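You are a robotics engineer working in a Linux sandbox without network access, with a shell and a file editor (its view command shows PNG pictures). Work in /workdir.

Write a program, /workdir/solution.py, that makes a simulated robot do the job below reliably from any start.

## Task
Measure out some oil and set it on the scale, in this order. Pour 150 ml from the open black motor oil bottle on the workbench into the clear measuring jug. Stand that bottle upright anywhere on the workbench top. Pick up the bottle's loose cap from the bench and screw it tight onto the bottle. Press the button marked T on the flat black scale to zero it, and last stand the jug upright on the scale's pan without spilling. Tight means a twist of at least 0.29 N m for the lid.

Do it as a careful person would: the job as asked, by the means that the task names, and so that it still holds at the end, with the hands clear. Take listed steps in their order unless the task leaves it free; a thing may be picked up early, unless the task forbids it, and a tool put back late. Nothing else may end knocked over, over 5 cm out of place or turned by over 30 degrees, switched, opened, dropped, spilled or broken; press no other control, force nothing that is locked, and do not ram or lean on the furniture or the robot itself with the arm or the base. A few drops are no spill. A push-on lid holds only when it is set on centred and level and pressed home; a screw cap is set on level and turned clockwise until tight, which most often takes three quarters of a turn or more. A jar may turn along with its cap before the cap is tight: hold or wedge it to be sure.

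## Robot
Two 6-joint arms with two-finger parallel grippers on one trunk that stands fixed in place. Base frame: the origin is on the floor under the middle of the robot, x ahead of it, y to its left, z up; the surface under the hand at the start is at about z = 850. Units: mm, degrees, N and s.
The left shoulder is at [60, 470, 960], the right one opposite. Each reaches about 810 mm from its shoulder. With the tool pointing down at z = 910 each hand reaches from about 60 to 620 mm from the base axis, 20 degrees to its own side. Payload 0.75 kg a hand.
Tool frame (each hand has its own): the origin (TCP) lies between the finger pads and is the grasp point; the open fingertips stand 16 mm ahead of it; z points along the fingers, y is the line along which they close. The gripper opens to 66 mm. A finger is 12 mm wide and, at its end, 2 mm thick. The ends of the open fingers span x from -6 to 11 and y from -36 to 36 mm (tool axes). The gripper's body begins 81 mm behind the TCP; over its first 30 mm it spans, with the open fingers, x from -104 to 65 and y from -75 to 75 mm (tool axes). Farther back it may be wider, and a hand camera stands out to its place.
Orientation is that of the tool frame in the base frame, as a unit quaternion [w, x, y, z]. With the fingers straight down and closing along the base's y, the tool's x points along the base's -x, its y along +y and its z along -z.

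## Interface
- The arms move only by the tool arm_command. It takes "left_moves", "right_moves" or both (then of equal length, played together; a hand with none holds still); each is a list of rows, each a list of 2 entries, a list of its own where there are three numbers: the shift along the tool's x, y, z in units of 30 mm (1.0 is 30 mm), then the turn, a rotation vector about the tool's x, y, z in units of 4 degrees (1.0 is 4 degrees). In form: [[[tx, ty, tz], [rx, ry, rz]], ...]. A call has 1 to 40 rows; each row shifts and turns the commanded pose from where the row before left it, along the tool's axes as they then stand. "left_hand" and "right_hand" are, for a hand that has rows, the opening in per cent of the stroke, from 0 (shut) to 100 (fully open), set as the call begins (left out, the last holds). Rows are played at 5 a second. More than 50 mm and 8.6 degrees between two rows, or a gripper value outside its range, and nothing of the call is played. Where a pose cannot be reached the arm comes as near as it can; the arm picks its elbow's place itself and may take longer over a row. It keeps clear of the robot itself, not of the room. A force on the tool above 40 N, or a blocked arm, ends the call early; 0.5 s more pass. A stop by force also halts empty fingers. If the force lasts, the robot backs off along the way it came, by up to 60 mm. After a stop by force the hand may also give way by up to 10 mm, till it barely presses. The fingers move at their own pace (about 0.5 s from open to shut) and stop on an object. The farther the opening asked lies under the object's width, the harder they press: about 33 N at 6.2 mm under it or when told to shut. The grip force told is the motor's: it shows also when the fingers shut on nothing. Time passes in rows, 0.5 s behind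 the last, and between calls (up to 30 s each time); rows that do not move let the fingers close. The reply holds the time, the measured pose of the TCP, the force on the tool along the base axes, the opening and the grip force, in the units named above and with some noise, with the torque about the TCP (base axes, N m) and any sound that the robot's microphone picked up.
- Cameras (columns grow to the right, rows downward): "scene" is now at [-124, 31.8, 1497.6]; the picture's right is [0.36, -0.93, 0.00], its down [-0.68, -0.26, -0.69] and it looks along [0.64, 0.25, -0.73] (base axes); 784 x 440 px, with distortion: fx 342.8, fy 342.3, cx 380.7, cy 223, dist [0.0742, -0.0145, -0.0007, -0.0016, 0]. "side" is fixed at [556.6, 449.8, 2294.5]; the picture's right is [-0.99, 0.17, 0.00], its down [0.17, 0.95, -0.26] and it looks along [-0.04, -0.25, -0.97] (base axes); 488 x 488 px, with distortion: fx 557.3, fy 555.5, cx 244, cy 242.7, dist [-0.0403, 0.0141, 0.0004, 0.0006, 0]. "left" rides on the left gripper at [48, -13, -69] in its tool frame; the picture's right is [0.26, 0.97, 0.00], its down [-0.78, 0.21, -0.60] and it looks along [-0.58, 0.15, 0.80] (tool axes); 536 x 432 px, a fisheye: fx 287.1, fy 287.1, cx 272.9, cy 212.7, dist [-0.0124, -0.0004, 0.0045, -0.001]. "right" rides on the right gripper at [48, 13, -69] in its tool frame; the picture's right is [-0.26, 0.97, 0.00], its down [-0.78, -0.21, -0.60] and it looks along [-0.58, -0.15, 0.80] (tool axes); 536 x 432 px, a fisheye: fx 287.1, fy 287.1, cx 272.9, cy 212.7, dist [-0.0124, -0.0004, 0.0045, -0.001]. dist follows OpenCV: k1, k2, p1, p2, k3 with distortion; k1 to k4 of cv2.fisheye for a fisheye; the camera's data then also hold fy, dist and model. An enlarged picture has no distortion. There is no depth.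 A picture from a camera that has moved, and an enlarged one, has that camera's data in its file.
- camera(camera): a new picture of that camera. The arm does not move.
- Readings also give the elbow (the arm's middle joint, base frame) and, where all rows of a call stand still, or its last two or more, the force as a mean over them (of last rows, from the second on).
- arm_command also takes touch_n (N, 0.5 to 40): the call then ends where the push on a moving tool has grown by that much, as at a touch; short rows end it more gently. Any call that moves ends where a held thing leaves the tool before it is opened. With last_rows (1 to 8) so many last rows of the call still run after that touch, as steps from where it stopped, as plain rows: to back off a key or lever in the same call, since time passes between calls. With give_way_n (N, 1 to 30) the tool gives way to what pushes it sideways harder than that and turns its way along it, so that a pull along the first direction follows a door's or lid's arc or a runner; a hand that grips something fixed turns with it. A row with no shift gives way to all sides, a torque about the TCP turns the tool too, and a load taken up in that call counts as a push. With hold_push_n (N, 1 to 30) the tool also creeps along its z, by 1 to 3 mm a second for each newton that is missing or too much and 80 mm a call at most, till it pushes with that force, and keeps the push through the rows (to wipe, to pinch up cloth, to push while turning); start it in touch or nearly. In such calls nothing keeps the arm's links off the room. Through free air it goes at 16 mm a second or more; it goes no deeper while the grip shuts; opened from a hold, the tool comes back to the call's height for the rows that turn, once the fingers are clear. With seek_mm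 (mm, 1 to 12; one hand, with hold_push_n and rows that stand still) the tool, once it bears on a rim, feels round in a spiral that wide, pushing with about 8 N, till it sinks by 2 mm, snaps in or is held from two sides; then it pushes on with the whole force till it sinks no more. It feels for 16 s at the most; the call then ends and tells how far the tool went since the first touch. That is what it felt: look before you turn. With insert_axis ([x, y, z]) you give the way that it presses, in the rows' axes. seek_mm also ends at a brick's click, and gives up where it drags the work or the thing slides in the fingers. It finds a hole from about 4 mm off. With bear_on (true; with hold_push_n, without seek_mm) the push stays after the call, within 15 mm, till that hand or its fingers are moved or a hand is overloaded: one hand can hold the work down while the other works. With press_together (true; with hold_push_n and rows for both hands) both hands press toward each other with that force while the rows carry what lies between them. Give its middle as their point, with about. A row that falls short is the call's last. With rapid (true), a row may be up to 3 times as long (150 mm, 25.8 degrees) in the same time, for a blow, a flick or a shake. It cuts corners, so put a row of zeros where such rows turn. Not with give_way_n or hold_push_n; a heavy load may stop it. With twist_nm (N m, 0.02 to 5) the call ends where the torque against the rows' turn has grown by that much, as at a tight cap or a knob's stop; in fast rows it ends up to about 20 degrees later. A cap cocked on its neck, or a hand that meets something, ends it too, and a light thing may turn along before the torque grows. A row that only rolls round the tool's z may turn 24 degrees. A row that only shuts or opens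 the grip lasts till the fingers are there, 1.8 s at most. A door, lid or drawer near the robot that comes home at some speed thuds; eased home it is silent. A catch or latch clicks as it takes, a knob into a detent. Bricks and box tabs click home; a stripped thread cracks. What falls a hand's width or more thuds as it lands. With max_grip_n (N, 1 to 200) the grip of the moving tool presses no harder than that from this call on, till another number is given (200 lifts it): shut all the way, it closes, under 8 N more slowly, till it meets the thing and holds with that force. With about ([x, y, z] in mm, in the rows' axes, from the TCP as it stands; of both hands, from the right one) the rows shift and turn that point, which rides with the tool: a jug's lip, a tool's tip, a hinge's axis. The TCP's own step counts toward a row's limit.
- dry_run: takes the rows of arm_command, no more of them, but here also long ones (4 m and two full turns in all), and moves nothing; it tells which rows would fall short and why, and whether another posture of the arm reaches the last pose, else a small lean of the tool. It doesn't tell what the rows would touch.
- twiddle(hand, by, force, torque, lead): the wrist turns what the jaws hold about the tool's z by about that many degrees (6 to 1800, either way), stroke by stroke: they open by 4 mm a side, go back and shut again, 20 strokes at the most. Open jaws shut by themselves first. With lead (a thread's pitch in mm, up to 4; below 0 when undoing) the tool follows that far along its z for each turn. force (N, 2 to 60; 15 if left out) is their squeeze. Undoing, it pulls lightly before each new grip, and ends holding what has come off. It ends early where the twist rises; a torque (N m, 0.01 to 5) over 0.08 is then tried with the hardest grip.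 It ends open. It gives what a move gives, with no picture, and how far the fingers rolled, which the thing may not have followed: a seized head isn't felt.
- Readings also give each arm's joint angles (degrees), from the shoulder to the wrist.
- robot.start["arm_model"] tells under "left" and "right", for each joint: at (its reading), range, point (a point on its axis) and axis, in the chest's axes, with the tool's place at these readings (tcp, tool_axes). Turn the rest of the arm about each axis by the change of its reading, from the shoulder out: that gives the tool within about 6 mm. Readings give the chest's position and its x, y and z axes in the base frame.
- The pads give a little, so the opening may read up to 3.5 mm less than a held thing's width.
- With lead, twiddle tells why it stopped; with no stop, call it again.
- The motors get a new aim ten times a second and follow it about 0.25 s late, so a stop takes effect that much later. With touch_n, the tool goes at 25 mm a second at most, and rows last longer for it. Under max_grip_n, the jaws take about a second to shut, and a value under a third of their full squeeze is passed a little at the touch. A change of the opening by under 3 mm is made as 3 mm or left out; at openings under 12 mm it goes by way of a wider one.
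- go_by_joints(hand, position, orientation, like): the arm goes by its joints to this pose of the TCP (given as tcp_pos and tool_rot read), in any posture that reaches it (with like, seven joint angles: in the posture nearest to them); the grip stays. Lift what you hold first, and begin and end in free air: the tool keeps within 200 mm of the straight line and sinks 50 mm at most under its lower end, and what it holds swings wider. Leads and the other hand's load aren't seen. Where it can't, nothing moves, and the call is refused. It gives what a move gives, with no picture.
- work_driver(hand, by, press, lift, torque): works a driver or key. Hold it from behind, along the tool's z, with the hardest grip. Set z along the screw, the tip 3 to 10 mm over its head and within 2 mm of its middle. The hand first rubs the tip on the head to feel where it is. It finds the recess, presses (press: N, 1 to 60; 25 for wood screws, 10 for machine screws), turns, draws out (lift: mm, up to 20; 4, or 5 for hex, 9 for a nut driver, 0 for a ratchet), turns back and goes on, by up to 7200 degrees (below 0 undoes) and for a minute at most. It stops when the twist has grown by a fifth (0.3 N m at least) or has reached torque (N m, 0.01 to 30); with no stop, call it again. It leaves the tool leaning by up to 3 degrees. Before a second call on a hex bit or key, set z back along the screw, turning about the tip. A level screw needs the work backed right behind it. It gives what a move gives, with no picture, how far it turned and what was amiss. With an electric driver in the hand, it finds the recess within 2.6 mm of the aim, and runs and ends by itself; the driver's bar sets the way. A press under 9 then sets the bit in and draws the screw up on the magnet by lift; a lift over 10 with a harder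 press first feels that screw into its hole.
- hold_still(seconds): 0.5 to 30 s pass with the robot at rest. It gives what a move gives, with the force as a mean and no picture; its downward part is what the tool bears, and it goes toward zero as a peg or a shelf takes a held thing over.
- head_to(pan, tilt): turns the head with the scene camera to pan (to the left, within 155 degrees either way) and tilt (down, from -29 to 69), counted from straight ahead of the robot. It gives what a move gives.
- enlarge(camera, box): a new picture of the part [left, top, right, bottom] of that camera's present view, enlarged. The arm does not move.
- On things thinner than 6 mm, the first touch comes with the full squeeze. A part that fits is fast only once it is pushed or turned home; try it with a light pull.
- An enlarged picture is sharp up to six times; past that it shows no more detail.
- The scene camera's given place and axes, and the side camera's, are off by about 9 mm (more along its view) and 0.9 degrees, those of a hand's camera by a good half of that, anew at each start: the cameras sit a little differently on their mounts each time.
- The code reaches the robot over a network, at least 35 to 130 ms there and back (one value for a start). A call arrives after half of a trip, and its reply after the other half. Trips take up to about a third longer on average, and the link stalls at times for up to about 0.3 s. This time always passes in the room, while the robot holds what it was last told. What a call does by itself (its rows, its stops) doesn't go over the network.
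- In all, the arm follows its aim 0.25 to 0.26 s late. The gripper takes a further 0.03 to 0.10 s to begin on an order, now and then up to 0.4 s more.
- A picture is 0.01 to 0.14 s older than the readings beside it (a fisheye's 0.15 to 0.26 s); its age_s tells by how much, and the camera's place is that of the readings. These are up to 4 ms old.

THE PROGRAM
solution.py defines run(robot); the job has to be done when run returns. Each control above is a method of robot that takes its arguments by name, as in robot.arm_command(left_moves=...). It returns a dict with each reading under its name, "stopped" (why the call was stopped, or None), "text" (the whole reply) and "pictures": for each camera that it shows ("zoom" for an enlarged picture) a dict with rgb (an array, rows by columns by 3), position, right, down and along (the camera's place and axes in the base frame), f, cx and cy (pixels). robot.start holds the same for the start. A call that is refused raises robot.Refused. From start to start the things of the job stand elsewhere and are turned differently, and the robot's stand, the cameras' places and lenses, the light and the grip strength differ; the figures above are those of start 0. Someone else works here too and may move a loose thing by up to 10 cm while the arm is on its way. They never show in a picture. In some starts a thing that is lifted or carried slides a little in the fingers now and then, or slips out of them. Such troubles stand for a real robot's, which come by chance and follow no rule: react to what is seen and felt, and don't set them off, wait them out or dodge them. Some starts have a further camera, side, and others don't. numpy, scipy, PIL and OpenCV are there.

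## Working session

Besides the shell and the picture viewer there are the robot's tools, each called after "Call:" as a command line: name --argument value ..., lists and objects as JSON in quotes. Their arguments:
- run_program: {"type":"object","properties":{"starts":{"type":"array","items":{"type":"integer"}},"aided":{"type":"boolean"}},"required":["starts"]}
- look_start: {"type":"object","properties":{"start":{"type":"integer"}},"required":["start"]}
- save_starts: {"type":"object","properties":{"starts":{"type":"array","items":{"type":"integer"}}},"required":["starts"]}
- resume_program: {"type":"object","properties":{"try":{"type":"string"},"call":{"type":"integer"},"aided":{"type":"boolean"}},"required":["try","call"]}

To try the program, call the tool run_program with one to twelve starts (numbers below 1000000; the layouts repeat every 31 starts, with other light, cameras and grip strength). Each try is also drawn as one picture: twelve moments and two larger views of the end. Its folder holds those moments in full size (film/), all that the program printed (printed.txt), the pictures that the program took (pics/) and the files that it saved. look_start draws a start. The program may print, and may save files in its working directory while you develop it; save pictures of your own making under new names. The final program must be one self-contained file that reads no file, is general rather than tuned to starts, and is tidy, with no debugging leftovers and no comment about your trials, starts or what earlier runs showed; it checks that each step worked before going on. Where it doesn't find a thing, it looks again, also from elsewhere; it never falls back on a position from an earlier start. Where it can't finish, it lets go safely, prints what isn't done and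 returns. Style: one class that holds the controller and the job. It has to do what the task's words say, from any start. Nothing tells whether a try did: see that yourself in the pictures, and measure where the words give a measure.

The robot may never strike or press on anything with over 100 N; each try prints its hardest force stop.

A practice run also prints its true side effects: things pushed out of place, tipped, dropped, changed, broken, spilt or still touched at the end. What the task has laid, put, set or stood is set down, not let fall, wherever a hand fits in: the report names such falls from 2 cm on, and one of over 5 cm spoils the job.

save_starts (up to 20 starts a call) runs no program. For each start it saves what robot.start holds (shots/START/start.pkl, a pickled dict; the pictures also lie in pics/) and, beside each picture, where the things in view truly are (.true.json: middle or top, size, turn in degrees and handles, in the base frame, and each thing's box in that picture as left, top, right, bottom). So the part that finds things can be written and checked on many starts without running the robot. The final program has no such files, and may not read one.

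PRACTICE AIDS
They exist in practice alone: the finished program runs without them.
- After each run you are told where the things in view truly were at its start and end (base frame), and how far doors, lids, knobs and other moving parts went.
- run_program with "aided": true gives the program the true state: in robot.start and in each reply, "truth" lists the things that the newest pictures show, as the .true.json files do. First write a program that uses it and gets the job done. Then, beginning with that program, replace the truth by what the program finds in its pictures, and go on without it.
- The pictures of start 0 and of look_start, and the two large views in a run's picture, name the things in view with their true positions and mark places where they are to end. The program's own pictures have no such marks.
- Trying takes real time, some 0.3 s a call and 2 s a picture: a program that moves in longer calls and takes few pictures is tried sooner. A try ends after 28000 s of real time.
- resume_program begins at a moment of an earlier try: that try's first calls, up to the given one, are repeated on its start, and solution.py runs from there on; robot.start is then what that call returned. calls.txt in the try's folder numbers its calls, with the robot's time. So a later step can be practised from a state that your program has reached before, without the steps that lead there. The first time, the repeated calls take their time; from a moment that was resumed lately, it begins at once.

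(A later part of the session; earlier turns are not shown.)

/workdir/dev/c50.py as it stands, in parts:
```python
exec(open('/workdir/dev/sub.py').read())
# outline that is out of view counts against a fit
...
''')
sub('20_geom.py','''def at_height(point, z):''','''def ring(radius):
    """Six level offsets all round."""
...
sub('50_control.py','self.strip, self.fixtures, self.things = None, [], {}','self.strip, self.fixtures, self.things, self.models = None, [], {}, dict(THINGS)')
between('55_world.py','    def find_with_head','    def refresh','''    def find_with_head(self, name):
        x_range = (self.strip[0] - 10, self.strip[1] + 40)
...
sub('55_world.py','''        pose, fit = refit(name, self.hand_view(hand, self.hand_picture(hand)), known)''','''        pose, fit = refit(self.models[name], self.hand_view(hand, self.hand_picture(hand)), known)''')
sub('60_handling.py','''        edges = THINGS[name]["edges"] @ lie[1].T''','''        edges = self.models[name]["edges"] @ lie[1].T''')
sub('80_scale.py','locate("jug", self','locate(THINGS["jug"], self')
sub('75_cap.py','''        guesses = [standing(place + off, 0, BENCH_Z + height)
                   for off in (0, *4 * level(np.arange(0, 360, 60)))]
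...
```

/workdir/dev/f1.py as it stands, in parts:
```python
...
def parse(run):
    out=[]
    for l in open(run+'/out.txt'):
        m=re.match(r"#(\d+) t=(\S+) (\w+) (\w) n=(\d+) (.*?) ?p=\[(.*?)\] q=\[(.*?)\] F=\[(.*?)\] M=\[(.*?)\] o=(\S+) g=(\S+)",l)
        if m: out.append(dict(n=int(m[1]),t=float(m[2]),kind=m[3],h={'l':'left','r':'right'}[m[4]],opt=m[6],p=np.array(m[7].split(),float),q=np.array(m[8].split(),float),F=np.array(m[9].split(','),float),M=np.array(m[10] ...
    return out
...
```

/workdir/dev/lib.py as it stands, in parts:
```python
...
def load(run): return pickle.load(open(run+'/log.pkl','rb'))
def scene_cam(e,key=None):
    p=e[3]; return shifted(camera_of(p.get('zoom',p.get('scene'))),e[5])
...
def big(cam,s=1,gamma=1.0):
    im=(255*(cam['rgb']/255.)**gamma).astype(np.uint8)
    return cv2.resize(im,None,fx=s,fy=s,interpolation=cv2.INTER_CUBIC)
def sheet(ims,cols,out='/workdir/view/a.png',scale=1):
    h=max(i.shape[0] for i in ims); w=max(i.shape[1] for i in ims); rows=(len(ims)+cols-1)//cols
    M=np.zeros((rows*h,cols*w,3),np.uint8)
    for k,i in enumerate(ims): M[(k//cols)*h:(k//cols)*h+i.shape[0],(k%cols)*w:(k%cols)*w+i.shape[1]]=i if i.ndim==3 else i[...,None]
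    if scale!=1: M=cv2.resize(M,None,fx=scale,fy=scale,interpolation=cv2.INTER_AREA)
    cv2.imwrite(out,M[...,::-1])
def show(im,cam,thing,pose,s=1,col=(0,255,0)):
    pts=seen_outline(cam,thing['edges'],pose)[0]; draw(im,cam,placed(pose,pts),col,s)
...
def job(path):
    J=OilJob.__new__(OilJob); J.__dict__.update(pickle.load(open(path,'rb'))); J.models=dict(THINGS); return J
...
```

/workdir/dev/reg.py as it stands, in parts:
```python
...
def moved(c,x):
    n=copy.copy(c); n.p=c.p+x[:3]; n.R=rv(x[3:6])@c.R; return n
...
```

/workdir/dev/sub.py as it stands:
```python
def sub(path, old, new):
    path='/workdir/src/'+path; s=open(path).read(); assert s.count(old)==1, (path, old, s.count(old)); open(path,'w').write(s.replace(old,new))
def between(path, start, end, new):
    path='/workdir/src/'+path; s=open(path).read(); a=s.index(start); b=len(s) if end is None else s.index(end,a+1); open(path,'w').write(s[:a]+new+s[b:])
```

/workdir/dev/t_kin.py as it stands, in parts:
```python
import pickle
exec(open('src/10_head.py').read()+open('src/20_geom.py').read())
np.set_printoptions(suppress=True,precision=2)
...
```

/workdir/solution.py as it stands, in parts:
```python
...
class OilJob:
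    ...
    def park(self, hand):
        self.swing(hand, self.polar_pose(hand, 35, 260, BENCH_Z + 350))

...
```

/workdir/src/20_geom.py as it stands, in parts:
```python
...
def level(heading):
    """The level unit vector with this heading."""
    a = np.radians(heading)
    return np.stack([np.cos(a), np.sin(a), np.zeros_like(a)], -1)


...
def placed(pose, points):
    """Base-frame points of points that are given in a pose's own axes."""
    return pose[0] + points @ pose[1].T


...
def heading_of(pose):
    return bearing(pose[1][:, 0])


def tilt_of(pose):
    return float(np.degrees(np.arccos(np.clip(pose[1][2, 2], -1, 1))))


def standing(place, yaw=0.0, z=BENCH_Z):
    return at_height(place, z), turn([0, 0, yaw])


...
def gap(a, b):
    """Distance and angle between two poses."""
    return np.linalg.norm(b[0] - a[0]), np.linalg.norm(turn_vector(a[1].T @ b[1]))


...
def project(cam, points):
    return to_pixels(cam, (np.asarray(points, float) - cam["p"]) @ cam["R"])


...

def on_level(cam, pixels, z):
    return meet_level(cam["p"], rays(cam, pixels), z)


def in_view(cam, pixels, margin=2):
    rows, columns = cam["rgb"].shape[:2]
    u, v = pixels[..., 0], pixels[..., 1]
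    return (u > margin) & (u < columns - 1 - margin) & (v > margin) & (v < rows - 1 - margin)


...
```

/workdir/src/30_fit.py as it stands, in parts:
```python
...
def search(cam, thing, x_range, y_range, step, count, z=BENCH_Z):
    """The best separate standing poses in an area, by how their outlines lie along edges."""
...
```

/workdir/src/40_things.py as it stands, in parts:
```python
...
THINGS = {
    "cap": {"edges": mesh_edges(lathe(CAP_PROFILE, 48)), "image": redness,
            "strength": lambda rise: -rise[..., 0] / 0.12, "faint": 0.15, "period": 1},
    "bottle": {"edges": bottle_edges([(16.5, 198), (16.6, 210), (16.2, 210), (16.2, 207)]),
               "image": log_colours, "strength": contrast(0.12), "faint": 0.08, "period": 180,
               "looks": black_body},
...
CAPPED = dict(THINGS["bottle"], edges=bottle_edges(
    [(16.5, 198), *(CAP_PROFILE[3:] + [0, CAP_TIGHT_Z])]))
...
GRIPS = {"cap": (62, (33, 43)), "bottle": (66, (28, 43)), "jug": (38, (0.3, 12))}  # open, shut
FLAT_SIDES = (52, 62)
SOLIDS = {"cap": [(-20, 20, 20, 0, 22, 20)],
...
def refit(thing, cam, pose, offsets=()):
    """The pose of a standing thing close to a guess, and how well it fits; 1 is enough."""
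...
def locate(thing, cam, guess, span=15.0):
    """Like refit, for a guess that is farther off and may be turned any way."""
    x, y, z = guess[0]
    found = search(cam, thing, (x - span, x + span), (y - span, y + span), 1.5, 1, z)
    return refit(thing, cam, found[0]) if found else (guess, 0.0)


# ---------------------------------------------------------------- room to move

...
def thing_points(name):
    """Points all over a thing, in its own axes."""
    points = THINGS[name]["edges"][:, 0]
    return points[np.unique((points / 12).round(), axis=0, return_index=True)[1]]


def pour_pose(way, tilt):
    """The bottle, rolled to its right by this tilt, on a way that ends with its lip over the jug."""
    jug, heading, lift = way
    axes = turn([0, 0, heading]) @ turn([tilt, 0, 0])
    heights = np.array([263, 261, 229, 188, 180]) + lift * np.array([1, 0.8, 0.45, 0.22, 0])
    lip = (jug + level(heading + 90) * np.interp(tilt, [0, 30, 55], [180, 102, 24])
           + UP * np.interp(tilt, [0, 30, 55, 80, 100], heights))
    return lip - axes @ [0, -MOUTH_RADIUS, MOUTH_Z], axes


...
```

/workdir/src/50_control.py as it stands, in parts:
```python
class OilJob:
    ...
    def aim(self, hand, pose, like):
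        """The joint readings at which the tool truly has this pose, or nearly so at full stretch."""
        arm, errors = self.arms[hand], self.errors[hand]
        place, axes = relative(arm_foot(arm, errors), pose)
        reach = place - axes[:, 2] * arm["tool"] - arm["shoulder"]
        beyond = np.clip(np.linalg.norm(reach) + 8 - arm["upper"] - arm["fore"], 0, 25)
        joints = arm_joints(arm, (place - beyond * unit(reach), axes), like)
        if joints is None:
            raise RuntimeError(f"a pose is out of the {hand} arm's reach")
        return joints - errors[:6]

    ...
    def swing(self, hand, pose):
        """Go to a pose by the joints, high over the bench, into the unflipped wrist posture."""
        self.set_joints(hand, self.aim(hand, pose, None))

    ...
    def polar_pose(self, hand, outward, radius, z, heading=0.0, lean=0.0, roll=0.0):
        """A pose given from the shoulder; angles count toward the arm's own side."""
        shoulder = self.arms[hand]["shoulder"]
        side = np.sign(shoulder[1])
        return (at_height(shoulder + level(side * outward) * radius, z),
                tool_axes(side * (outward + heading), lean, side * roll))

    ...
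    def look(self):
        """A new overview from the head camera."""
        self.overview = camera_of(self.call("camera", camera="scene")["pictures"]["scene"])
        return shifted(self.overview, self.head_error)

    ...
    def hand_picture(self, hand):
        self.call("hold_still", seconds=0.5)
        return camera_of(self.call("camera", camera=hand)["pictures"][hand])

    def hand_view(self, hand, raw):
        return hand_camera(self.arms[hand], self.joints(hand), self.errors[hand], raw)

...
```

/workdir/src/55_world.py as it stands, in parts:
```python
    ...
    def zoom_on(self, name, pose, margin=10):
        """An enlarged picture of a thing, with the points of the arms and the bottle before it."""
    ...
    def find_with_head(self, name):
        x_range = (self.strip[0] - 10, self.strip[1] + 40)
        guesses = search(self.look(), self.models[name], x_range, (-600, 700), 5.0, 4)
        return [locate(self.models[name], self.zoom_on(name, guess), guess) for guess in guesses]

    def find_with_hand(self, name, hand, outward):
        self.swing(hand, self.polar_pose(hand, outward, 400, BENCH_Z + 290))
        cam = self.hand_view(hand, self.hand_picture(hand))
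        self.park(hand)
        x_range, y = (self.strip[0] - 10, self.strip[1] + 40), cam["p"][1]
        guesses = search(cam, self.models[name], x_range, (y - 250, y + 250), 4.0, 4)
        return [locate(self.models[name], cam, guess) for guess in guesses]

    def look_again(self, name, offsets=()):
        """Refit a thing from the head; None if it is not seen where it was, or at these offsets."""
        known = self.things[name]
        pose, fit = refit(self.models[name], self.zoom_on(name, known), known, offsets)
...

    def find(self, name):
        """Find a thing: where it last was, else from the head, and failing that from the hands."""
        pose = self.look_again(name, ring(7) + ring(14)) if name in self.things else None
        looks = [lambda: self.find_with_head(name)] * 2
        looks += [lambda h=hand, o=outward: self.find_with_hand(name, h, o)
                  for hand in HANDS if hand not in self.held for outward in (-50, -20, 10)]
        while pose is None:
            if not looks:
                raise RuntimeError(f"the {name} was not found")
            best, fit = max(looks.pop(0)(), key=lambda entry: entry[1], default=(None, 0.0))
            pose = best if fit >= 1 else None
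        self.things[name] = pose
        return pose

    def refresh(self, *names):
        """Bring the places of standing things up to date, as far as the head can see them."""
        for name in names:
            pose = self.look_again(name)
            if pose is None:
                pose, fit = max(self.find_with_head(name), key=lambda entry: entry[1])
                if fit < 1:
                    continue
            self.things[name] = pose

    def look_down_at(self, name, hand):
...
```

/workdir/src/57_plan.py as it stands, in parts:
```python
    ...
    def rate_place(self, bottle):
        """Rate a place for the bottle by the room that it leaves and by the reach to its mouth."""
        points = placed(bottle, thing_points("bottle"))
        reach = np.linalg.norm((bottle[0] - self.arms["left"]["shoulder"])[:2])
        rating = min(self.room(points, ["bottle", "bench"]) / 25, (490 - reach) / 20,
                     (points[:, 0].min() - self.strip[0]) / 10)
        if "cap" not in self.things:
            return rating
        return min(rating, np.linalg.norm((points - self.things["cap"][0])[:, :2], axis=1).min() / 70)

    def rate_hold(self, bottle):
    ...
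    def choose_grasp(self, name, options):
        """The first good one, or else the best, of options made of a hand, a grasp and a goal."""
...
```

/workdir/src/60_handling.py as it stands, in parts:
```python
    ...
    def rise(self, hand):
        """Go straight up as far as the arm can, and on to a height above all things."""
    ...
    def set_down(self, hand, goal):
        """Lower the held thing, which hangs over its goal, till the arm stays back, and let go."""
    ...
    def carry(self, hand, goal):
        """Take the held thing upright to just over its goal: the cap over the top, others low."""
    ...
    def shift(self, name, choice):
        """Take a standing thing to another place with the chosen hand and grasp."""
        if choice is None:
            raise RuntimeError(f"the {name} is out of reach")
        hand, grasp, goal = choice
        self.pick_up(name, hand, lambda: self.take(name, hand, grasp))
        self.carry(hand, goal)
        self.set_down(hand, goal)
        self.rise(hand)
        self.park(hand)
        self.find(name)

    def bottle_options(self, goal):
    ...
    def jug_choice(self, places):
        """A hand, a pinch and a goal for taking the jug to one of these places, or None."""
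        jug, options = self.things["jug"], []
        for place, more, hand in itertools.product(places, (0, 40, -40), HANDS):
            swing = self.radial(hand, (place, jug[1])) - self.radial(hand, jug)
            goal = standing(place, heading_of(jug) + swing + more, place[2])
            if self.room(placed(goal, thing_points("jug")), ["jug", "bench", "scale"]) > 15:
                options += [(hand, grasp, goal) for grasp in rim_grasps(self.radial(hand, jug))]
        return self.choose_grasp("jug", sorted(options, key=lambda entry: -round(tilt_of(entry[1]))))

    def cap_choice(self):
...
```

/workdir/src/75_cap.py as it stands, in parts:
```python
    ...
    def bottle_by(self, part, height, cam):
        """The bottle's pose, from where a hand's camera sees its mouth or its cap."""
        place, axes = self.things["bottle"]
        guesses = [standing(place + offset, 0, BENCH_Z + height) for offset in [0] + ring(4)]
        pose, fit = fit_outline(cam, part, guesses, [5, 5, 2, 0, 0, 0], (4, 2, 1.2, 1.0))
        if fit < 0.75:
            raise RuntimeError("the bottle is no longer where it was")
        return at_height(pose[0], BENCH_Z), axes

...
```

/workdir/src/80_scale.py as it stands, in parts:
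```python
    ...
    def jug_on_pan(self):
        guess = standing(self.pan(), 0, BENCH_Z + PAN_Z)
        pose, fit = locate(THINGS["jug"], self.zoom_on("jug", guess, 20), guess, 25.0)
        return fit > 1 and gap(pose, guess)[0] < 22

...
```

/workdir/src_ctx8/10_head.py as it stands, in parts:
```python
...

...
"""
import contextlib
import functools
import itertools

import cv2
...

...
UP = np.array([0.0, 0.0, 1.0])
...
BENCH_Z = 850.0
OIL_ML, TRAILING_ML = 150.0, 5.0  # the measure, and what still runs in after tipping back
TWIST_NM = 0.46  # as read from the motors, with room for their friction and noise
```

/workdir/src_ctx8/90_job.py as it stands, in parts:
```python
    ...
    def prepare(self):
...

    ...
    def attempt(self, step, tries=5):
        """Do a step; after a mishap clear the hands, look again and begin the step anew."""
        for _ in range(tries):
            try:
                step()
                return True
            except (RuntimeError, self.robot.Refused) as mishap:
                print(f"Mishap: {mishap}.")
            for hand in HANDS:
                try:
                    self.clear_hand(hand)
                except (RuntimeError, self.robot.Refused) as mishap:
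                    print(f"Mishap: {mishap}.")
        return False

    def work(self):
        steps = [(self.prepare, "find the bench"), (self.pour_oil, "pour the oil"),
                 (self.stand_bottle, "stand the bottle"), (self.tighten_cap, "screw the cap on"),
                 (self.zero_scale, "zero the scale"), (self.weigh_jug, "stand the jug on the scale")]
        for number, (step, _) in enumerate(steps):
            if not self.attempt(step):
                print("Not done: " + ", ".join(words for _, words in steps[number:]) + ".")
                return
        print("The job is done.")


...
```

```bash
cd /workdir && cat > dev/v52.py <<'E'
# capped-model fits on all head zooms of the capped bottle, from offset guesses
exec(open('/workdir/dev/lib.py').read())
import re
ring=lambda r: list(r*level(np.arange(0,360,60)))
rng=np.random.default_rng(0)
for run in sorted(glob.glob('/workdir/runs/035_*')):
    L=load(run); T=open(run+'/out.txt').read().split('\n'); J=job(run+'/prepare.pkl')
    n=0; seen=False; finds=[]
    for l in T:
        m=re.match(r'#(\d+)',l)
        if m: n=int(m[1])
        if 'cap_on_neck 2' in l: seen=True
        m=re.search(r'> find bottle \[(.*)\] (\S+)',l)
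        if m and seen: finds.append((n,np.array(m[1].split(),float),float(m[2])))
    out=[]
    for n,p,yaw in finds[:3]:
        for e in [e for e in L if e[0]>n and 'zoom' in e[3]][:3]:
            cam=scene_cam(e); uv=project(cam,p+UP*110)
            if abs(uv[1]-220)<60 and abs(uv[0]-392)<250 and cam['f'][0]<2000: break
        else: continue
        t=np.array(e[4]['motor oil bottle']['centre'][:2])
        a=refit(THINGS['bottle'],cam,standing(p,yaw),ring(7)+ring(14)); t0=time.time(); b=refit(CAPPED,cam,standing(p,yaw),ring(7)+ring(14)); dt=time.time()-t0
        errs=[gap(refit(CAPPED,cam,standing(b[0][0]+16*level(rng.uniform(0,360)),yaw+rng.normal()*4),ring(7)+ring(14))[0],b[0])[0] for _ in range(4)]
        print(run[-3:],n,p[:2]-t,'open',a[0][0][:2]-t,round(a[1],2),'capped',b[0][0][:2]-t,round(b[1],2),np.array(errs),round(dt,2))
E
OMP_NUM_THREADS=1 python3 dev/v52.py
```

```text
157 259 [-4.8 -2.4] open [-4.99 -2.39] 1.52 capped [-5.84 -3.  ] 1.93 [0.11 0.15 0.02 0.15] 0.32
157 290 [-2.  -2.6] open [-2.73 -1.8 ] 1.3 capped [-5.47 -3.17] 1.69 [0.22 2.95 2.96 0.21] 0.36
157 341 [-3.  -1.6] open [-3.03 -1.56] 1.31 capped [-3.02 -1.58] 1.53 [0.01 0.01 0.03 3.87] 0.37
158 250 [ 1.9 -1.1] open [ 1.96 -1.06] 1.22 capped [ 1.85 -1.13] 1.63 [0.03 0.01 0.03 0.01] 0.34
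158 310 [ 3.1 -0.6] open [ 3.07 -0.65] 1.33 capped [ 2.31 -0.99] 1.75 [0.41 1.05 1.08 9.32] 0.36
158 356 [3.3 0. ] open [ 3.27 -0.02] 1.35 capped [ 3.25 -0.06] 1.6 [3.1  3.07 0.03 9.81] 0.36
159 310 [ 1.5 -0.7] open [5.38 0.09] 1.42 capped [ 2.75 -0.86] 1.82 [0.05 0.03 0.02 0.03] 0.33
159 339 [ 3.1 -0.3] open [ 3.08 -0.31] 1.61 capped [ 2.91 -0.38] 2.0 [0.14 0.   0.17 0.03] 0.33
159 386 [ 3.4 -0.4] open [ 3.38 -0.44] 1.63 capped [ 2.12 -0.54] 2.03 [0.67 1.2  1.2  0.8 ] 0.36
166 263 [0.1 0.8] open [-0.15  0.74] 1.43 capped [0.13 0.81] 1.78 [0.1  0.04 0.03 0.07] 0.3
166 320 [3.  0.7] open [2.99 0.66] 1.52 capped [2.82 0.63] 1.91 [0.03 0.06 0.16 0.01] 0.31
166 369 [2.6 0.3] open [2.56 0.29] 1.53 capped [2.51 0.29] 1.84 [0.03 0.02 0.01 0.03] 0.3
170 293 [ 0.5 -4.6] open [ 0.5  -4.53] 1.51 capped [ 0.16 -4.8 ] 1.92 [0.03 0.01 0.39 0.34] 0.29
170 324 [15.   0.2] open [ 1.8  -3.88] 1.34 capped [ 0.79 -4.19] 1.72 [1.06 0.32 0.55 0.29] 0.29
170 359 [15.8  0.1] open [ 2.39 -3.99] 1.31 capped [ 1.26 -4.3 ] 1.71 [0.03 0.33 0.01 0.18] 0.29
175 259 [ 1.5 -0.5] open [ 1.39 -0.63] 1.28 capped [ 2.68 -1.01] 1.77 [1.24 1.31 0.11 0.17] 0.3
175 282 [ 0.8 -0.3] open [ 2.11 -0.94] 1.35 capped [ 2.06 -0.99] 1.65 [0.04 2.96 0.   0.  ] 0.3
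175 282 [ 0.7 -0.3] open [ 2.11 -0.94] 1.35 capped [ 2.06 -1.  ] 1.65 [0.01 1.37 0.07 2.04] 0.29
177 253 [-3.  -4.3] open [-3.08 -4.2 ] 1.41 capped [-3.15 -4.28] 1.82 [0.52 0.37 0.04 0.04] 0.29
177 315 [-3.6 -3.6] open [-3.56 -3.55] 1.48 capped [-3.64 -3.59] 1.85 [0.01 0.36 0.02 0.01] 0.3
177 365 [-4.  -3.8] open [-4.01 -3.8 ] 1.46 capped [-4.04 -3.8 ] 1.74 [2.04 0.03 0.   0.03] 0.29
179 256 [ 9.3 -2.4] open [ 9.36 -2.42] 1.47 capped [ 8.7  -2.79] 1.92 [0.02 0.16 0.04 0.02] 0.28
179 338 [ 8.7 -1.5] open [ 8.74 -1.47] 1.42 capped [ 8.26 -1.1 ] 1.82 [0.12 0.18 0.09 0.14] 0.29
179 387 [ 8.3 -1.5] open [ 8.82 -1.6 ] 1.4 capped [ 8.09 -1.45] 1.77 [1.9  1.43 1.8  2.68] 0.3
180 307 [-1.3 -1.7] open [-1.08 -1.38] 1.55 capped [-1.14 -1.36] 1.95 [0.05 0.41 0.04 0.07] 0.3
180 379 [-0.7 -0.6] open [-0.67 -0.62] 1.57 capped [-0.98 -0.7 ] 2.04 [0.14 0.17 0.2  0.03] 0.32
180 428 [-0.2 -0.6] open [-0.2  -0.65] 1.57 capped [-2.57 -1.31] 1.9 [0.04 2.38 2.37 2.38] 0.3
181 260 [-3. -3.] open [-2.98 -2.98] 1.47 capped [-3.45 -3.21] 1.86 [0.05 0.09 0.06 0.17] 0.29
181 294 [-3.2 -1.7] open [-3.17 -1.75] 1.5 capped [-3.25 -1.77] 1.88 [0.02 0.39 0.01 0.03] 0.29
181 343 [-3.  -1.7] open [-2.97 -1.69] 1.55 capped [-3.07 -1.73] 1.83 [0.76 0.07 0.01 0.88] 0.29
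182 319 [-1.9 -0.9] open [-5.2  -1.81] 1.36 capped [-5.83 -2.12] 1.66 [0.52 0.31 1.41 1.22] 0.3
182 349 [-4.1 -0.9] open [-4.13 -0.89] 1.44 capped [-6.38 -1.21] 1.96 [2.28 0.55 0.12 0.5 ] 0.29
182 395 [-4.7 -1. ] open [-4.71 -1.01] 1.46 capped [-7.4  -1.38] 1.89 [2.72 0.06 1.8  1.74] 0.3
```

```bash
cd /workdir && cat dev/disp.py; python3 dev/disp.py 035; for r in runs/035_*; do echo $r $(grep -h "Poured" $r/out.txt) $(grep read_jug $r/out.txt | tail -8 | sed -e 's/.*V=//' | tr '\n' ' '); done
```

```text
import sys,glob,pickle,numpy as np,cv2
ims=[]
for r in sorted(glob.glob('/workdir/runs/'+sys.argv[1]+'*')):
    log=pickle.load(open(r+'/log.pkl','rb'))
    e=[l for l in log if l[1]=='display']
    if not e: continue
    im=e[-1][3]['zoom']['rgb'].copy()
    h,w=im.shape[:2]
    im=im[h//2-90:h//2+90,w//2-150:w//2+150].copy()
    cv2.putText(im,r.split('start')[-1],(4,18),0,0.6,(255,255,0),2); ims.append(im)
while len(ims)%4: ims.append(ims[0]*0)
cv2.imwrite('/workdir/tmp_disp.png',np.vstack([np.hstack(ims[i:i+4]) for i in range(0,len(ims),4)])[...,::-1])
runs/035_start157 Poured about 153 ml. 94.0 106.6 114.0 119.9 128.8 136.3 142.3 152.8
runs/035_start158 Poured about 151 ml. 70.6 90.4 107.3 115.4 125.8 132.5 139.3 150.5
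runs/035_start159 Poured about 154 ml. 111.7 119.9 129.6 137.0 135.5 140.8 143.0 153.5
runs/035_start166 Poured about 156 ml. 111.0 119.9 126.6 128.8 136.3 137.8 144.5 155.8
runs/035_start170 Poured about 154 ml. 102.1 113.2 119.9 131.0 136.3 137.8 143.8 154.3
runs/035_start171
runs/035_start175 Poured about 151 ml. 86.7 102.9 112.5 122.9 131.0 135.5 140.0 151.3
runs/035_start177 Poured about 156 ml. 96.2 106.6 116.2 122.9 130.3 134.0 139.3 155.8
runs/035_start179 Poured about 154 ml. 86.0 101.4 116.2 125.1 134.0 137.0 141.5 154.3
runs/035_start180 Poured about 151 ml. 95.5 102.1 110.3 116.9 128.1 132.5 145.3 150.5
runs/035_start181 Poured about 149 ml. 67.7 78.7 95.5 109.5 122.9 125.1 139.3 149.0
runs/035_start182 Poured about 159 ml. 82.3 93.3 105.1 116.2 124.3 131.8 149.8 158.8
```

View /workdir/tmp_disp.png

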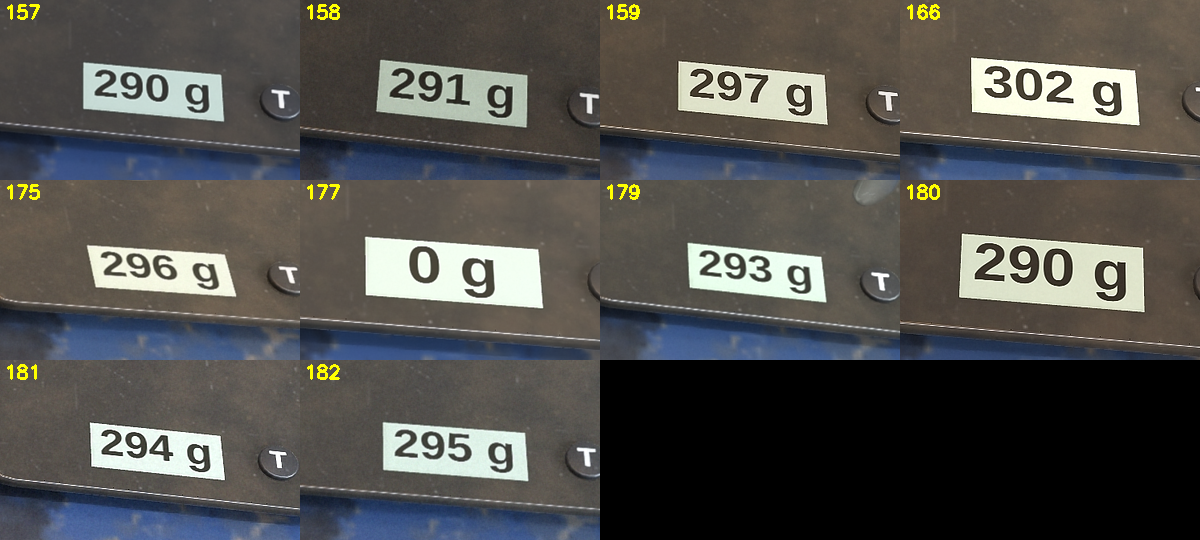

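```bash
cd /workdir && cat > dev/v53.py <<'E'
# when did things jump?
import pickle,glob,numpy as np
for run in sorted(glob.glob('/workdir/runs/03[0-5]_*')):
    try: L=pickle.load(open(run+'/log.pkl','rb'))
    except Exception: continue
    last={}
    for e in L:
        for n in ('motor oil bottle','lid','measuring jug','parts scale'):
            t=e[4].get(n)
            if t is None: continue
            c=np.array(t['centre'],float)
            if n in last and np.linalg.norm(c-last[n][0])>12 and abs(c[2]-last[n][0][2])<1.5:
                near=min(np.linalg.norm(np.array(e[2][h+'_tcp_pos'])-c) for h in('left','right'))
                op=[e[2][h+'_opening'] for h in('left','right')]
                base={'motor oil bottle':961,'lid':861,'measuring jug':922,'parts scale':859}[n]
                if abs(c[2]-base)<1.5: print(run[-12:],e[1],last[n][1],e[0],n,last[n][0][:2],c[:2],round(near),op)
            last[n]=(c,e[0])
E
python3 dev/v53.py
```

```text
031_start147 tighten_cap 314 328 motor oil bottle [460. 305.] [406. 221.] 483 [65.9, 65.9]
033_start159 pour_oil 434 436 measuring jug [465. 191.] [490. 245.] 235 [33.9, 65.9]
```

```bash
cd /workdir && sed -i "s#runs/03\[0-5\]_\*#runs/0[12]*_start1[01]*#" dev/v53.py && python3 dev/v53.py; ls -d runs/*start103 runs/*start114
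```

```text
020_start103 weigh_jug 246 252 measuring jug [385.  94.] [427.  68.] 137 [37.6, 0.0]
020_start106 cap_bottle 186 203 lid [300. 320.] [325. 444.] 387 [65.6, 65.9]
020_start114 weigh_jug 309 317 measuring jug [313. 164.] [313. 238.] 108 [38.0, 30.0]
024_start106 stand_bottle 9 24 lid [300. 320.] [333. 444.] 388 [65.6, 65.9]
runs/020_start103
runs/020_start114
```

```bash
cd /workdir && cat > dev/c51.py <<'E'
exec(open('/workdir/dev/sub.py').read())
sub('10_head.py','150.0, 5.0','150.0, 7.0')
sub('75_cap.py','for offset in [0] + ring(4)]','\n                   for offset in [0] + ring(4) + ring(9)]')
sub('75_cap.py','BENCH_Z + height) \n','BENCH_Z + height)\n')
sub('55_world.py','''        """Bring the places of standing things up to date, as far as the head can see them."""
        for name in names:
            pose = self.look_again(name)
            if pose is None:
                pose, fit = max(self.find_with_head(name), key=lambda entry: entry[1])
                if fit < 1:
                    continue
            self.things[name] = pose
''','''        """Bring standing things up to date, as far as the head sees them; gives those that moved."""
        before = dict(self.things)
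        for name in names:
            pose = self.look_again(name)
            if pose is None:
                pose, fit = max(self.find_with_head(name), key=lambda entry: entry[1])
                if fit < 1:
                    continue
            self.things[name] = pose
        return [name for name in names if gap(self.things[name], before[name])[0] > 15]

    def expect_in_place(self, *names):
        if moved := self.refresh(*names):
            raise RuntimeError(f"the {moved[0]} has been moved")
''')
sub('60_handling.py','''        self.carry(hand, goal)
        self.set_down(hand, goal)
        self.rise(hand)
        self.park(hand)
        self.find(name)
''','''        others = [other for other in self.things if other != name]
        self.expect_in_place(*others)
        self.carry(hand, goal)
        self.expect_in_place(*[other for other in others if gap(self.things[other], goal)[0] < 150])
        self.set_down(hand, goal)
        self.rise(hand)
        self.park(hand)
        self.find(name)
''')
E
python3 dev/c51.py && dev/mk.sh src/*.py && awk 'length>100{print FILENAME": "FNR": "length}' src/*.py; python3 - <<'E'
import re,ast
s=open('/workdir/solution.py').read()
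t=ast.parse(s)
names=[n.name for n in ast.walk(t) if isinstance(n,ast.FunctionDef)]
for n in t.body:
    if isinstance(n,ast.Assign):
        for x in ast.walk(n.targets[0]):
            if isinstance(x,ast.Name): names.append(x.id)
names+=re.findall(r'self\.(\w+)',s)
for n in sorted(set(names)):
    if len(re.findall(r'\b'+n+r'\b',s))<2: print('unused',n)
E
python3 -m pyflakes solution.py 2>&1 | head; grep -n "#" solution.py | grep -v -e "-----"
```

```text
built
src/40_things.py: 152: 101
src/50_control.py: 44: 101
src/55_world.py: 82: 101
src/57_plan.py: 108: 102
src/60_handling.py: 177: 101
src/90_job.py: 39: 101
unused __init__
unused on_level
unused run
python3.13: No module named pyflakes
18:GIVE = np.array([0.35, 0.39, 0.28, 0.9, 0.75, 0.0])  # degrees that a joint yields to a N m
22:OIL_ML, TRAILING_ML = 150.0, 7.0  # the measure, and what still runs in after tipping back
23:TWIST_NM = 0.46  # as read from the motors, with room for their friction and noise
681:GRIPS = {"cap": (62, (33, 43)), "bottle": (66, (28, 43)), "jug": (38, (0.3, 12))}  # open, shut
```

```bash
cd /workdir && cat > dev/c52.py <<'E'
exec(open('/workdir/dev/sub.py').read())
between('20_geom.py','def on_level','def in_view','')
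sub('40_things.py','"""The bottle, rolled to its right by this tilt, on a way that ends with its lip over the jug."""','"""The bottle, rolled to its right by this tilt, on a way that takes its lip over the jug."""')
sub('50_control.py','"""The joint readings at which the tool truly has this pose, or nearly so at full stretch."""','"""The joint readings at which the tool truly has this pose, or nearly, at full stretch."""')
sub('55_world.py','"""Bring standing things up to date, as far as the head sees them; gives those that moved."""','"""Bring standing things up to date as far as the head sees them; gives those that moved."""')
sub('55_world.py','''                pose, fit = max(self.find_with_head(name), key=lambda entry: entry[1])
                if fit < 1:
                    continue
            self.things[name] = pose
''','''                pose = self.find_with_head(name)
            self.things[name] = pose or self.things[name]
''')
sub('55_world.py','''            pose = self.look_again(name)
            if pose is None:
                pose = self.find_with_head(name)
            self.things[name] = pose or self.things[name]
''','''            self.things[name] = self.look_again(name) or self.find_with_head(name) or before[name]
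''')
sub('55_world.py','''        return [locate(self.models[name], self.zoom_on(name, guess), guess) for guess in guesses]
''','''        return best_of(locate(self.models[name], self.zoom_on(name, guess), guess)
                       for guess in guesses)
''')
sub('55_world.py','''        return [locate(self.models[name], cam, guess) for guess in guesses]
''','''        return best_of(locate(self.models[name], cam, guess) for guess in guesses)
''')
sub('55_world.py','''            best, fit = max(looks.pop(0)(), key=lambda entry: entry[1], default=(None, 0.0))
            pose = best if fit >= 1 else None
''','''            pose = looks.pop(0)()
''')
sub('40_things.py','''# ---------------------------------------------------------------- room to move''','''def best_of(fits):
    """The pose that fits best, or None if none fits well enough."""
    pose, fit = max(fits, key=lambda entry: entry[1], default=(None, 0.0))
    return pose if fit >= 1 else None


# ---------------------------------------------------------------- room to move''')
sub('57_plan.py','''        return min(rating, np.linalg.norm((points - self.things["cap"][0])[:, :2], axis=1).min() / 70)
''','''        from_cap = np.linalg.norm((points - self.things["cap"][0])[:, :2], axis=1).min()
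        return min(rating, from_cap / 70)
''')
sub('60_handling.py','''        return self.choose_grasp("jug", sorted(options, key=lambda entry: -round(tilt_of(entry[1]))))
''','''        options.sort(key=lambda entry: -round(tilt_of(entry[1])))
        return self.choose_grasp("jug", options)
''')
sub('90_job.py','''                 (self.zero_scale, "zero the scale"), (self.weigh_jug, "stand the jug on the scale")]''','''                 (self.zero_scale, "zero the scale"), (self.weigh_jug, "stand the jug on the pan")]''')
E
python3 dev/c52.py && dev/mk.sh src/*.py && awk 'length>100{print FILENAME": "FNR": "length}' src/*.py; sed -n 45,100p src/55_world.py; dev/b.sh dev/e19.py
```

```text
built
                return self.held_pose(hand)
        return self.things.get("bottle")

    def find_with_head(self, name):
        x_range = (self.strip[0] - 10, self.strip[1] + 40)
        guesses = search(self.look(), self.models[name], x_range, (-600, 700), 5.0, 4)
        return best_of(locate(self.models[name], self.zoom_on(name, guess), guess)
                       for guess in guesses)

    def find_with_hand(self, name, hand, outward):
        self.swing(hand, self.polar_pose(hand, outward, 400, BENCH_Z + 290))
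        cam = self.hand_view(hand, self.hand_picture(hand))
        self.park(hand)
        x_range, y = (self.strip[0] - 10, self.strip[1] + 40), cam["p"][1]
        guesses = search(cam, self.models[name], x_range, (y - 250, y + 250), 4.0, 4)
        return best_of(locate(self.models[name], cam, guess) for guess in guesses)

    def look_again(self, name, offsets=()):
        """Refit a thing from the head; None if it is not seen where it was, or at these offsets."""
        known = self.things[name]
        pose, fit = refit(self.models[name], self.zoom_on(name, known), known, offsets)
        return pose if fit >= 0.9 and (offsets or gap(pose, known)[0] < 9) else None

    def find(self, name):
        """Find a thing: where it last was, else from the head, and failing that from the hands."""
        pose = self.look_again(name, ring(7) + ring(14)) if name in self.things else None
        looks = [lambda: self.find_with_head(name)] * 2
        looks += [lambda h=hand, o=outward: self.find_with_hand(name, h, o)
                  for hand in HANDS if hand not in self.held for outward in (-50, -20, 10)]
        while pose is None:
            if not looks:
                raise RuntimeError(f"the {name} was not found")
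            pose = looks.pop(0)()
        self.things[name] = pose
        return pose

    def refresh(self, *names):
        """Bring standing things up to date as far as the head sees them; gives those that moved."""
        before = dict(self.things)
        for name in names:
            self.things[name] = self.look_again(name) or self.find_with_head(name) or before[name]
        return [name for name in names if gap(self.things[name], before[name])[0] > 15]

    def expect_in_place(self, *names):
        if moved := self.refresh(*names):
            raise RuntimeError(f"the {moved[0]} has been moved")

    def look_down_at(self, name, hand):
        """Make sure of a thing that a hand is over, and refit it from that hand if it can."""
        from_head = self.look_again(name)
        known = from_head or self.things[name]
        pose, fit = refit(self.models[name], self.hand_view(hand, self.hand_picture(hand)), known)
        if fit < (0.8 if from_head else 1.0) or gap(pose, known)[0] > 7:
            pose = from_head
        if pose is None:
            raise RuntimeError(f"the {name} is no longer where it was")
built
```

```bash
cd /workdir && for r in runs/035_*; do grep -B1 "> find" $r/out.txt | grep refit | awk '{print $3, $5}' ; done | sed 's/fit=//' | sort -k1,1 -k2,2n | awk '{a[$1]=a[$1]" "$2} END{for(k in a) print k, a[k]}' | cut -c1-330; for r in runs/035_*; do grep -A8 "put_jug_at" $r/out.txt | grep -B3 "END weigh" | grep refit; done
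```

```text
cap  0.12 0.29 0.31 0.31 0.36 0.36 0.38 0.39 0.40 0.45 0.47 0.51 1.71 1.73 1.73 1.74 1.75 1.75 1.75 1.75 1.78 1.78 1.79 1.79 1.80 1.81
scale  0.34 0.41 0.41 0.42 0.43 0.44 0.44 0.45 0.45 0.46 0.47 0.48 1.62 1.62 1.62 1.63 1.69 1.69 1.70 1.71 1.72 1.73 1.75 1.76 1.76 1.76 1.76 1.77 1.77 1.77 1.77 1.77 1.77 1.78 1.78 1.78 1.78 1.78 1.79 1.81 1.81 1.82 1.82 1.82 1.84 1.86 1.87 1.87 1.89 1.90 1.90 1.90 1.91 1.92 1.92 1.92 1.92 1.92 1.93 1.93 1.94
jug  0.16 0.23 0.32 0.34 0.34 0.39 0.40 0.45 0.52 0.52 0.54 0.60 0.60 0.73 1.01 1.08 1.09 1.09 1.19 1.30 1.31 1.34 1.36 1.40 1.40 1.41 1.42 1.43 1.44 1.48 1.49 1.51 1.51 1.52 1.52 1.53 1.53 1.54 1.54 1.54 1.55 1.55 1.55 1.56 1.56 1.56 1.56 1.57 1.57 1.59 1.59 1.60 1.61 1.62 1.63 1.63 1.63 1.64 1.69 1.70 1.70 1.72 1.72 1.74 1.76 
bottle  0.18 0.24 0.26 0.36 0.36 0.36 0.37 0.37 0.39 0.43 0.59 0.64 0.65 0.74 0.91 1.02 1.06 1.10 1.11 1.13 1.14 1.16 1.17 1.22 1.25 1.25 1.25 1.26 1.28 1.28 1.31 1.33 1.34 1.35 1.42 1.43 1.44 1.44 1.45 1.45 1.45 1.45 1.45 1.46 1.47 1.47 1.48 1.48 1.48 1.48 1.50 1.52 1.52 1.53 1.53 1.53 1.53 1.53 1.57 1.57 1.57 1.57 1.58 1.58 1.
   ~ refit jug head fit=1.42 moved=0.6,1.2 at [416.9 -88. ]
   ~ refit jug head fit=1.61 moved=0.6,0.6 at [383.7 -39.5]
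   ~ refit jug head fit=1.45 moved=0.2,0.3 at [420.9 -92.8]
   ~ refit jug head fit=1.21 moved=4.1,1.1 at [424.4 -83.9]
   ~ refit jug head fit=1.05 moved=0.7,0.5 at [ 518.3 -284. ]
   ~ refit jug head fit=1.48 moved=1.9,1.0 at [ 425.7 -138.4]
   ~ refit jug head fit=1.71 moved=1.1,1.1 at [366.9 -39.5]
   ~ refit jug head fit=1.47 moved=0.9,0.3 at [ 416.2 -135. ]
   ~ refit jug head fit=1.35 moved=0.4,0.2 at [419.6 -92. ]
```

```bash
cd /workdir && grep -H -B1 "> find jug" runs/035_*/out.txt | grep -E "refit jug head fit=1.[012]" | cut -c1-120; cat > dev/v54.py <<'E'
exec(open('/workdir/dev/lib.py').read())
ims=[]
for st in (175,166):
    run=f'/workdir/runs/035_start{st}'; L=load(run)
    e=[e for e in L if e[1]=='weigh_jug' and 'zoom' in e[3]][-1]; cam=scene_cam(e)
    t=e[4]['measuring jug']; print(t)
    g=standing(t['centre'],0,868)
    p,f=locate(THINGS['jug'],cam,g,25); print(p[0],heading_of(p),f)
    im=big(cam,1); ims.append(im.copy()); show(im,cam,THINGS['jug'],p); ims.append(im)
sheet(ims,2)
E
python3 dev/v54.py
```

```text
runs/035_start159/out.txt-   ~ refit jug head fit=1.08 moved=2.6,0.1 at [422.1 -93.5]
runs/035_start166/out.txt-   ~ refit jug head fit=1.19 moved=2.2,1.4 at [424.3 -84. ]
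runs/035_start175/out.txt-   ~ refit jug head fit=1.01 moved=1.5,1.2 at [ 523.1 -287.7]
runs/035_start180/out.txt-   ~ refit jug head fit=1.09 moved=2.0,0.8 at [ 408.9 -205.8]
runs/035_start180/out.txt-   ~ refit jug head fit=1.09 moved=0.1,0.0 at [ 408.8 -205.8]
{'name': 'measuring jug', 'centre': [529.0, -294.0, 940.0], 'size': [173.0, 120.0, 145.0], 'yaw': -31.0, 'tilt': 0, 'foot_top_z': [868.0, 1013.0], 'handles': [[598.0, -336.0, 948.0]]}
[ 518.52 -284.07  868.  ] 122.5592502468557 1.0333988402367313
{'name': 'measuring jug', 'centre': [432.0, -79.0, 940.0], 'size': [173.0, 120.0, 145.0], 'yaw': 25.0, 'tilt': 0, 'foot_top_z': [868.0, 1013.0], 'handles': [[505.0, -45.0, 948.0]]}
[420.7  -83.31 868.  ] 25.62842447409214 1.352568871884985
```

View /workdir/view/a.png

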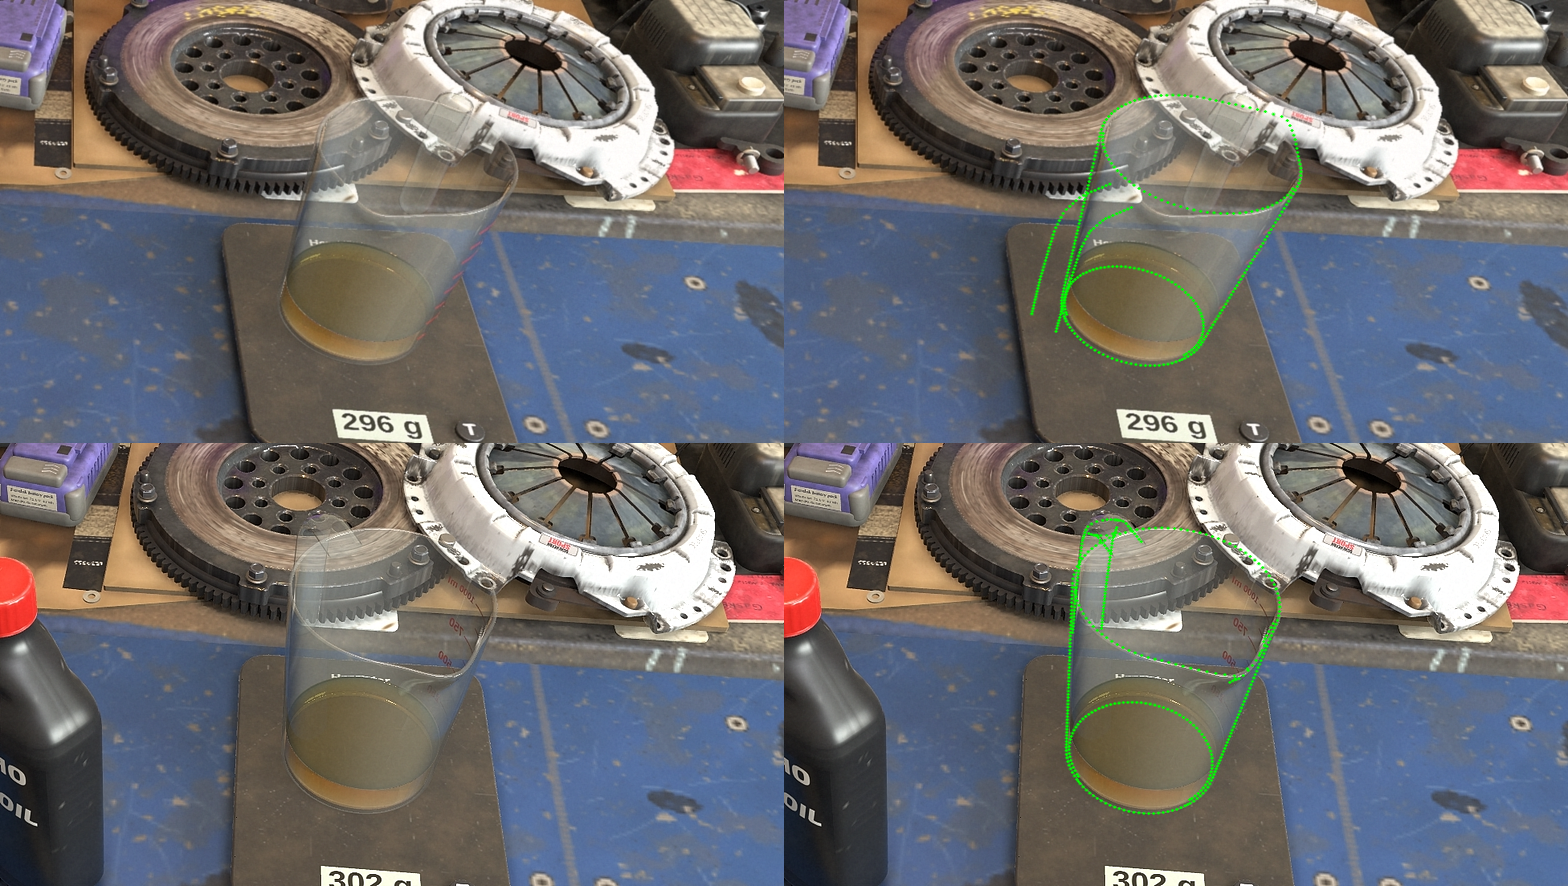

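```bash
cd /workdir && cat > dev/v55.py <<'E'
exec(open('/workdir/dev/lib.py').read())
import re
ring=lambda r: list(r*level(np.arange(0,360,60)))
rng=np.random.default_rng(0)
res={n:([],[]) for n in THINGS}
for run in sorted(glob.glob('/workdir/runs/035_*')):
    L=load(run); T=open(run+'/out.txt').read().split('\n')
    n=0; finds=[]
    for l in T:
        m=re.match(r'#(\d+)',l)
        if m: n=int(m[1])
        m=re.search(r'> find (\w+) \[(.*)\] (\S+)',l)
        if m: finds.append((n,m[1],np.array(m[2].split(),float),float(m[3])))
    cnt={k:0 for k in THINGS}
    for n,name,p,yaw in finds[::-1]:
        if cnt[name]>=(4 if name=='jug' else 2) or run.endswith('171'): continue
        best=None
        for e in [e for e in L if e[0]>n and 'zoom' in e[3]][:8]:
            cam=scene_cam(e); uv=project(cam,placed(standing(p,yaw,p[2]),thing_points(name)))
            if in_view(cam,uv).all() and abs(uv.mean(0)-[392,220]).max()<60: best=cam; break
        if best is None: continue
        cnt[name]+=1
        a=refit(THINGS[name],best,standing(p,yaw,p[2]),ring(7)+ring(14)); res[name][0].append(a[1])
        for k in range(4):
            b=refit(THINGS[name],best,standing(p+rng.uniform(30,90)*level(rng.uniform(0,360)),yaw,p[2]),ring(7)+ring(14))
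            if gap(a[0],b[0])[0]>8: res[name][1].append(b[1])
for k,(t,f) in res.items(): print(k,'true',np.sort(t)[:8],'false',np.sort(f)[-10:],len(t),len(f))
E
OMP_NUM_THREADS=1 python3 dev/v55.py
```

```text
cap true [1.71 1.71 1.73 1.73 1.73 1.74 1.74 1.74] false [0.12 0.13 0.13 0.13 0.13 0.13 0.15 0.16 0.27 0.33] 22 88
bottle true [1.27 1.27 1.3  1.3  1.31 1.32 1.33 1.35] false [0.51 0.54 0.55 0.55 0.71 0.83 0.85 0.94 1.19 1.19] 22 88
jug true [0.19 0.93 0.95 1.08 1.09 1.09 1.14 1.19] false [0.48 0.55 0.56 0.73 0.78 0.8  0.81 0.83 0.91 0.91] 43 172
scale true [1.63 1.69 1.69 1.69 1.7  1.71 1.75 1.76] false [0.58 0.59 0.59 0.6  0.6  0.63 0.64 0.65 0.66 0.66] 22 88
```

```bash
cd /workdir && cat > dev/c53.py <<'E'
exec(open('/workdir/dev/sub.py').read())
between('40_things.py','def best_of','# -------------','''def best_of(fits, enough):
    """The pose that fits best, or None if none fits well enough."""
    pose, fit = max(fits, key=lambda entry: entry[1], default=(None, 0.0))
    return pose if fit >= enough else None


''')
sub('40_things.py','FLAT_SIDES = ','FOUND = {"cap": 1.0, "bottle": 1.0, "jug": 0.85, "scale": 1.0}  # the clear jug shows less\nFLAT_SIDES = ')
between('55_world.py','    def find_with_head','    def expect_in_place','''    def look_nearby(self, name, offsets=()):
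        known = self.things[name]
        return refit(self.models[name], self.zoom_on(name, known), known, offsets)

    def look_again(self, name):
        """Refit a thing from the head; None if it is not seen where it was."""
        pose, fit = self.look_nearby(name)
        return pose if fit >= 0.9 and gap(pose, self.things[name])[0] < 9 else None

    def search_with_head(self, name):
        x_range = (self.strip[0] - 10, self.strip[1] + 40)
        guesses = search(self.look(), self.models[name], x_range, (-600, 700), 5.0, 4)
        return [locate(self.models[name], self.zoom_on(name, guess), guess) for guess in guesses]

    def search_with_hand(self, name, hand, outward):
        self.swing(hand, self.polar_pose(hand, outward, 400, BENCH_Z + 290))
        cam = self.hand_view(hand, self.hand_picture(hand))
        self.park(hand)
        x_range, y = (self.strip[0] - 10, self.strip[1] + 40), cam["p"][1]
        guesses = search(cam, self.models[name], x_range, (y - 250, y + 250), 4.0, 4)
        return [locate(self.models[name], cam, guess) for guess in guesses]

    def find(self, name):
        """Find a thing: near its last place, else from the head, or else from the hands."""
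        fits = [self.look_nearby(name, ring(7) + ring(14))] if name in self.things else []
        pose = best_of(fits, 1.25)
        looks = [lambda: self.search_with_head(name)] * 2
        looks += [lambda h=hand, o=outward: self.search_with_hand(name, h, o)
                  for hand in HANDS if hand not in self.held for outward in (-50, -20, 10)]
        while pose is None:
            if not looks:
                raise RuntimeError(f"the {name} was not found")
            fits += looks.pop(0)()
            pose = best_of(fits, FOUND[name])
        self.things[name] = pose
        return pose

    def refresh(self, *names):
        """Bring standing things up to date as far as the head sees them; gives those that moved."""
        before = dict(self.things)
        for name in names:
            self.things[name] = (self.look_again(name) or best_of(self.search_with_head(name), 1.0)
                                 or before[name])
        return [name for name in names if gap(self.things[name], before[name])[0] > 15]

''')
sub('80_scale.py','return fit > 1 and','return fit > FOUND["jug"] and')
sub('90_job.py','''            except (RuntimeError, self.robot.Refused) as mishap:
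                print(f"Mishap: {mishap}.")
            for''','''            except Exception as mishap:
                print(f"Mishap: {mishap}.")
            for''')
sub('90_job.py','''                except (RuntimeError, self.robot.Refused) as mishap:
                    print''','''                except Exception as mishap:
                    print''')
E
python3 dev/c53.py && cat >> dev/full.py <<'E'
_print=print
def print(*a,**k):
    _print(*a,**k)
    if a and str(a[0]).startswith('Mishap') and not isinstance(sys.exception(),RuntimeError): traceback.print_exc(file=sys.stdout)
E
awk 'length>100{print FILENAME": "FNR": "length}' src/*.py; dev/b.sh dev/e19.py
```

```text
built
```

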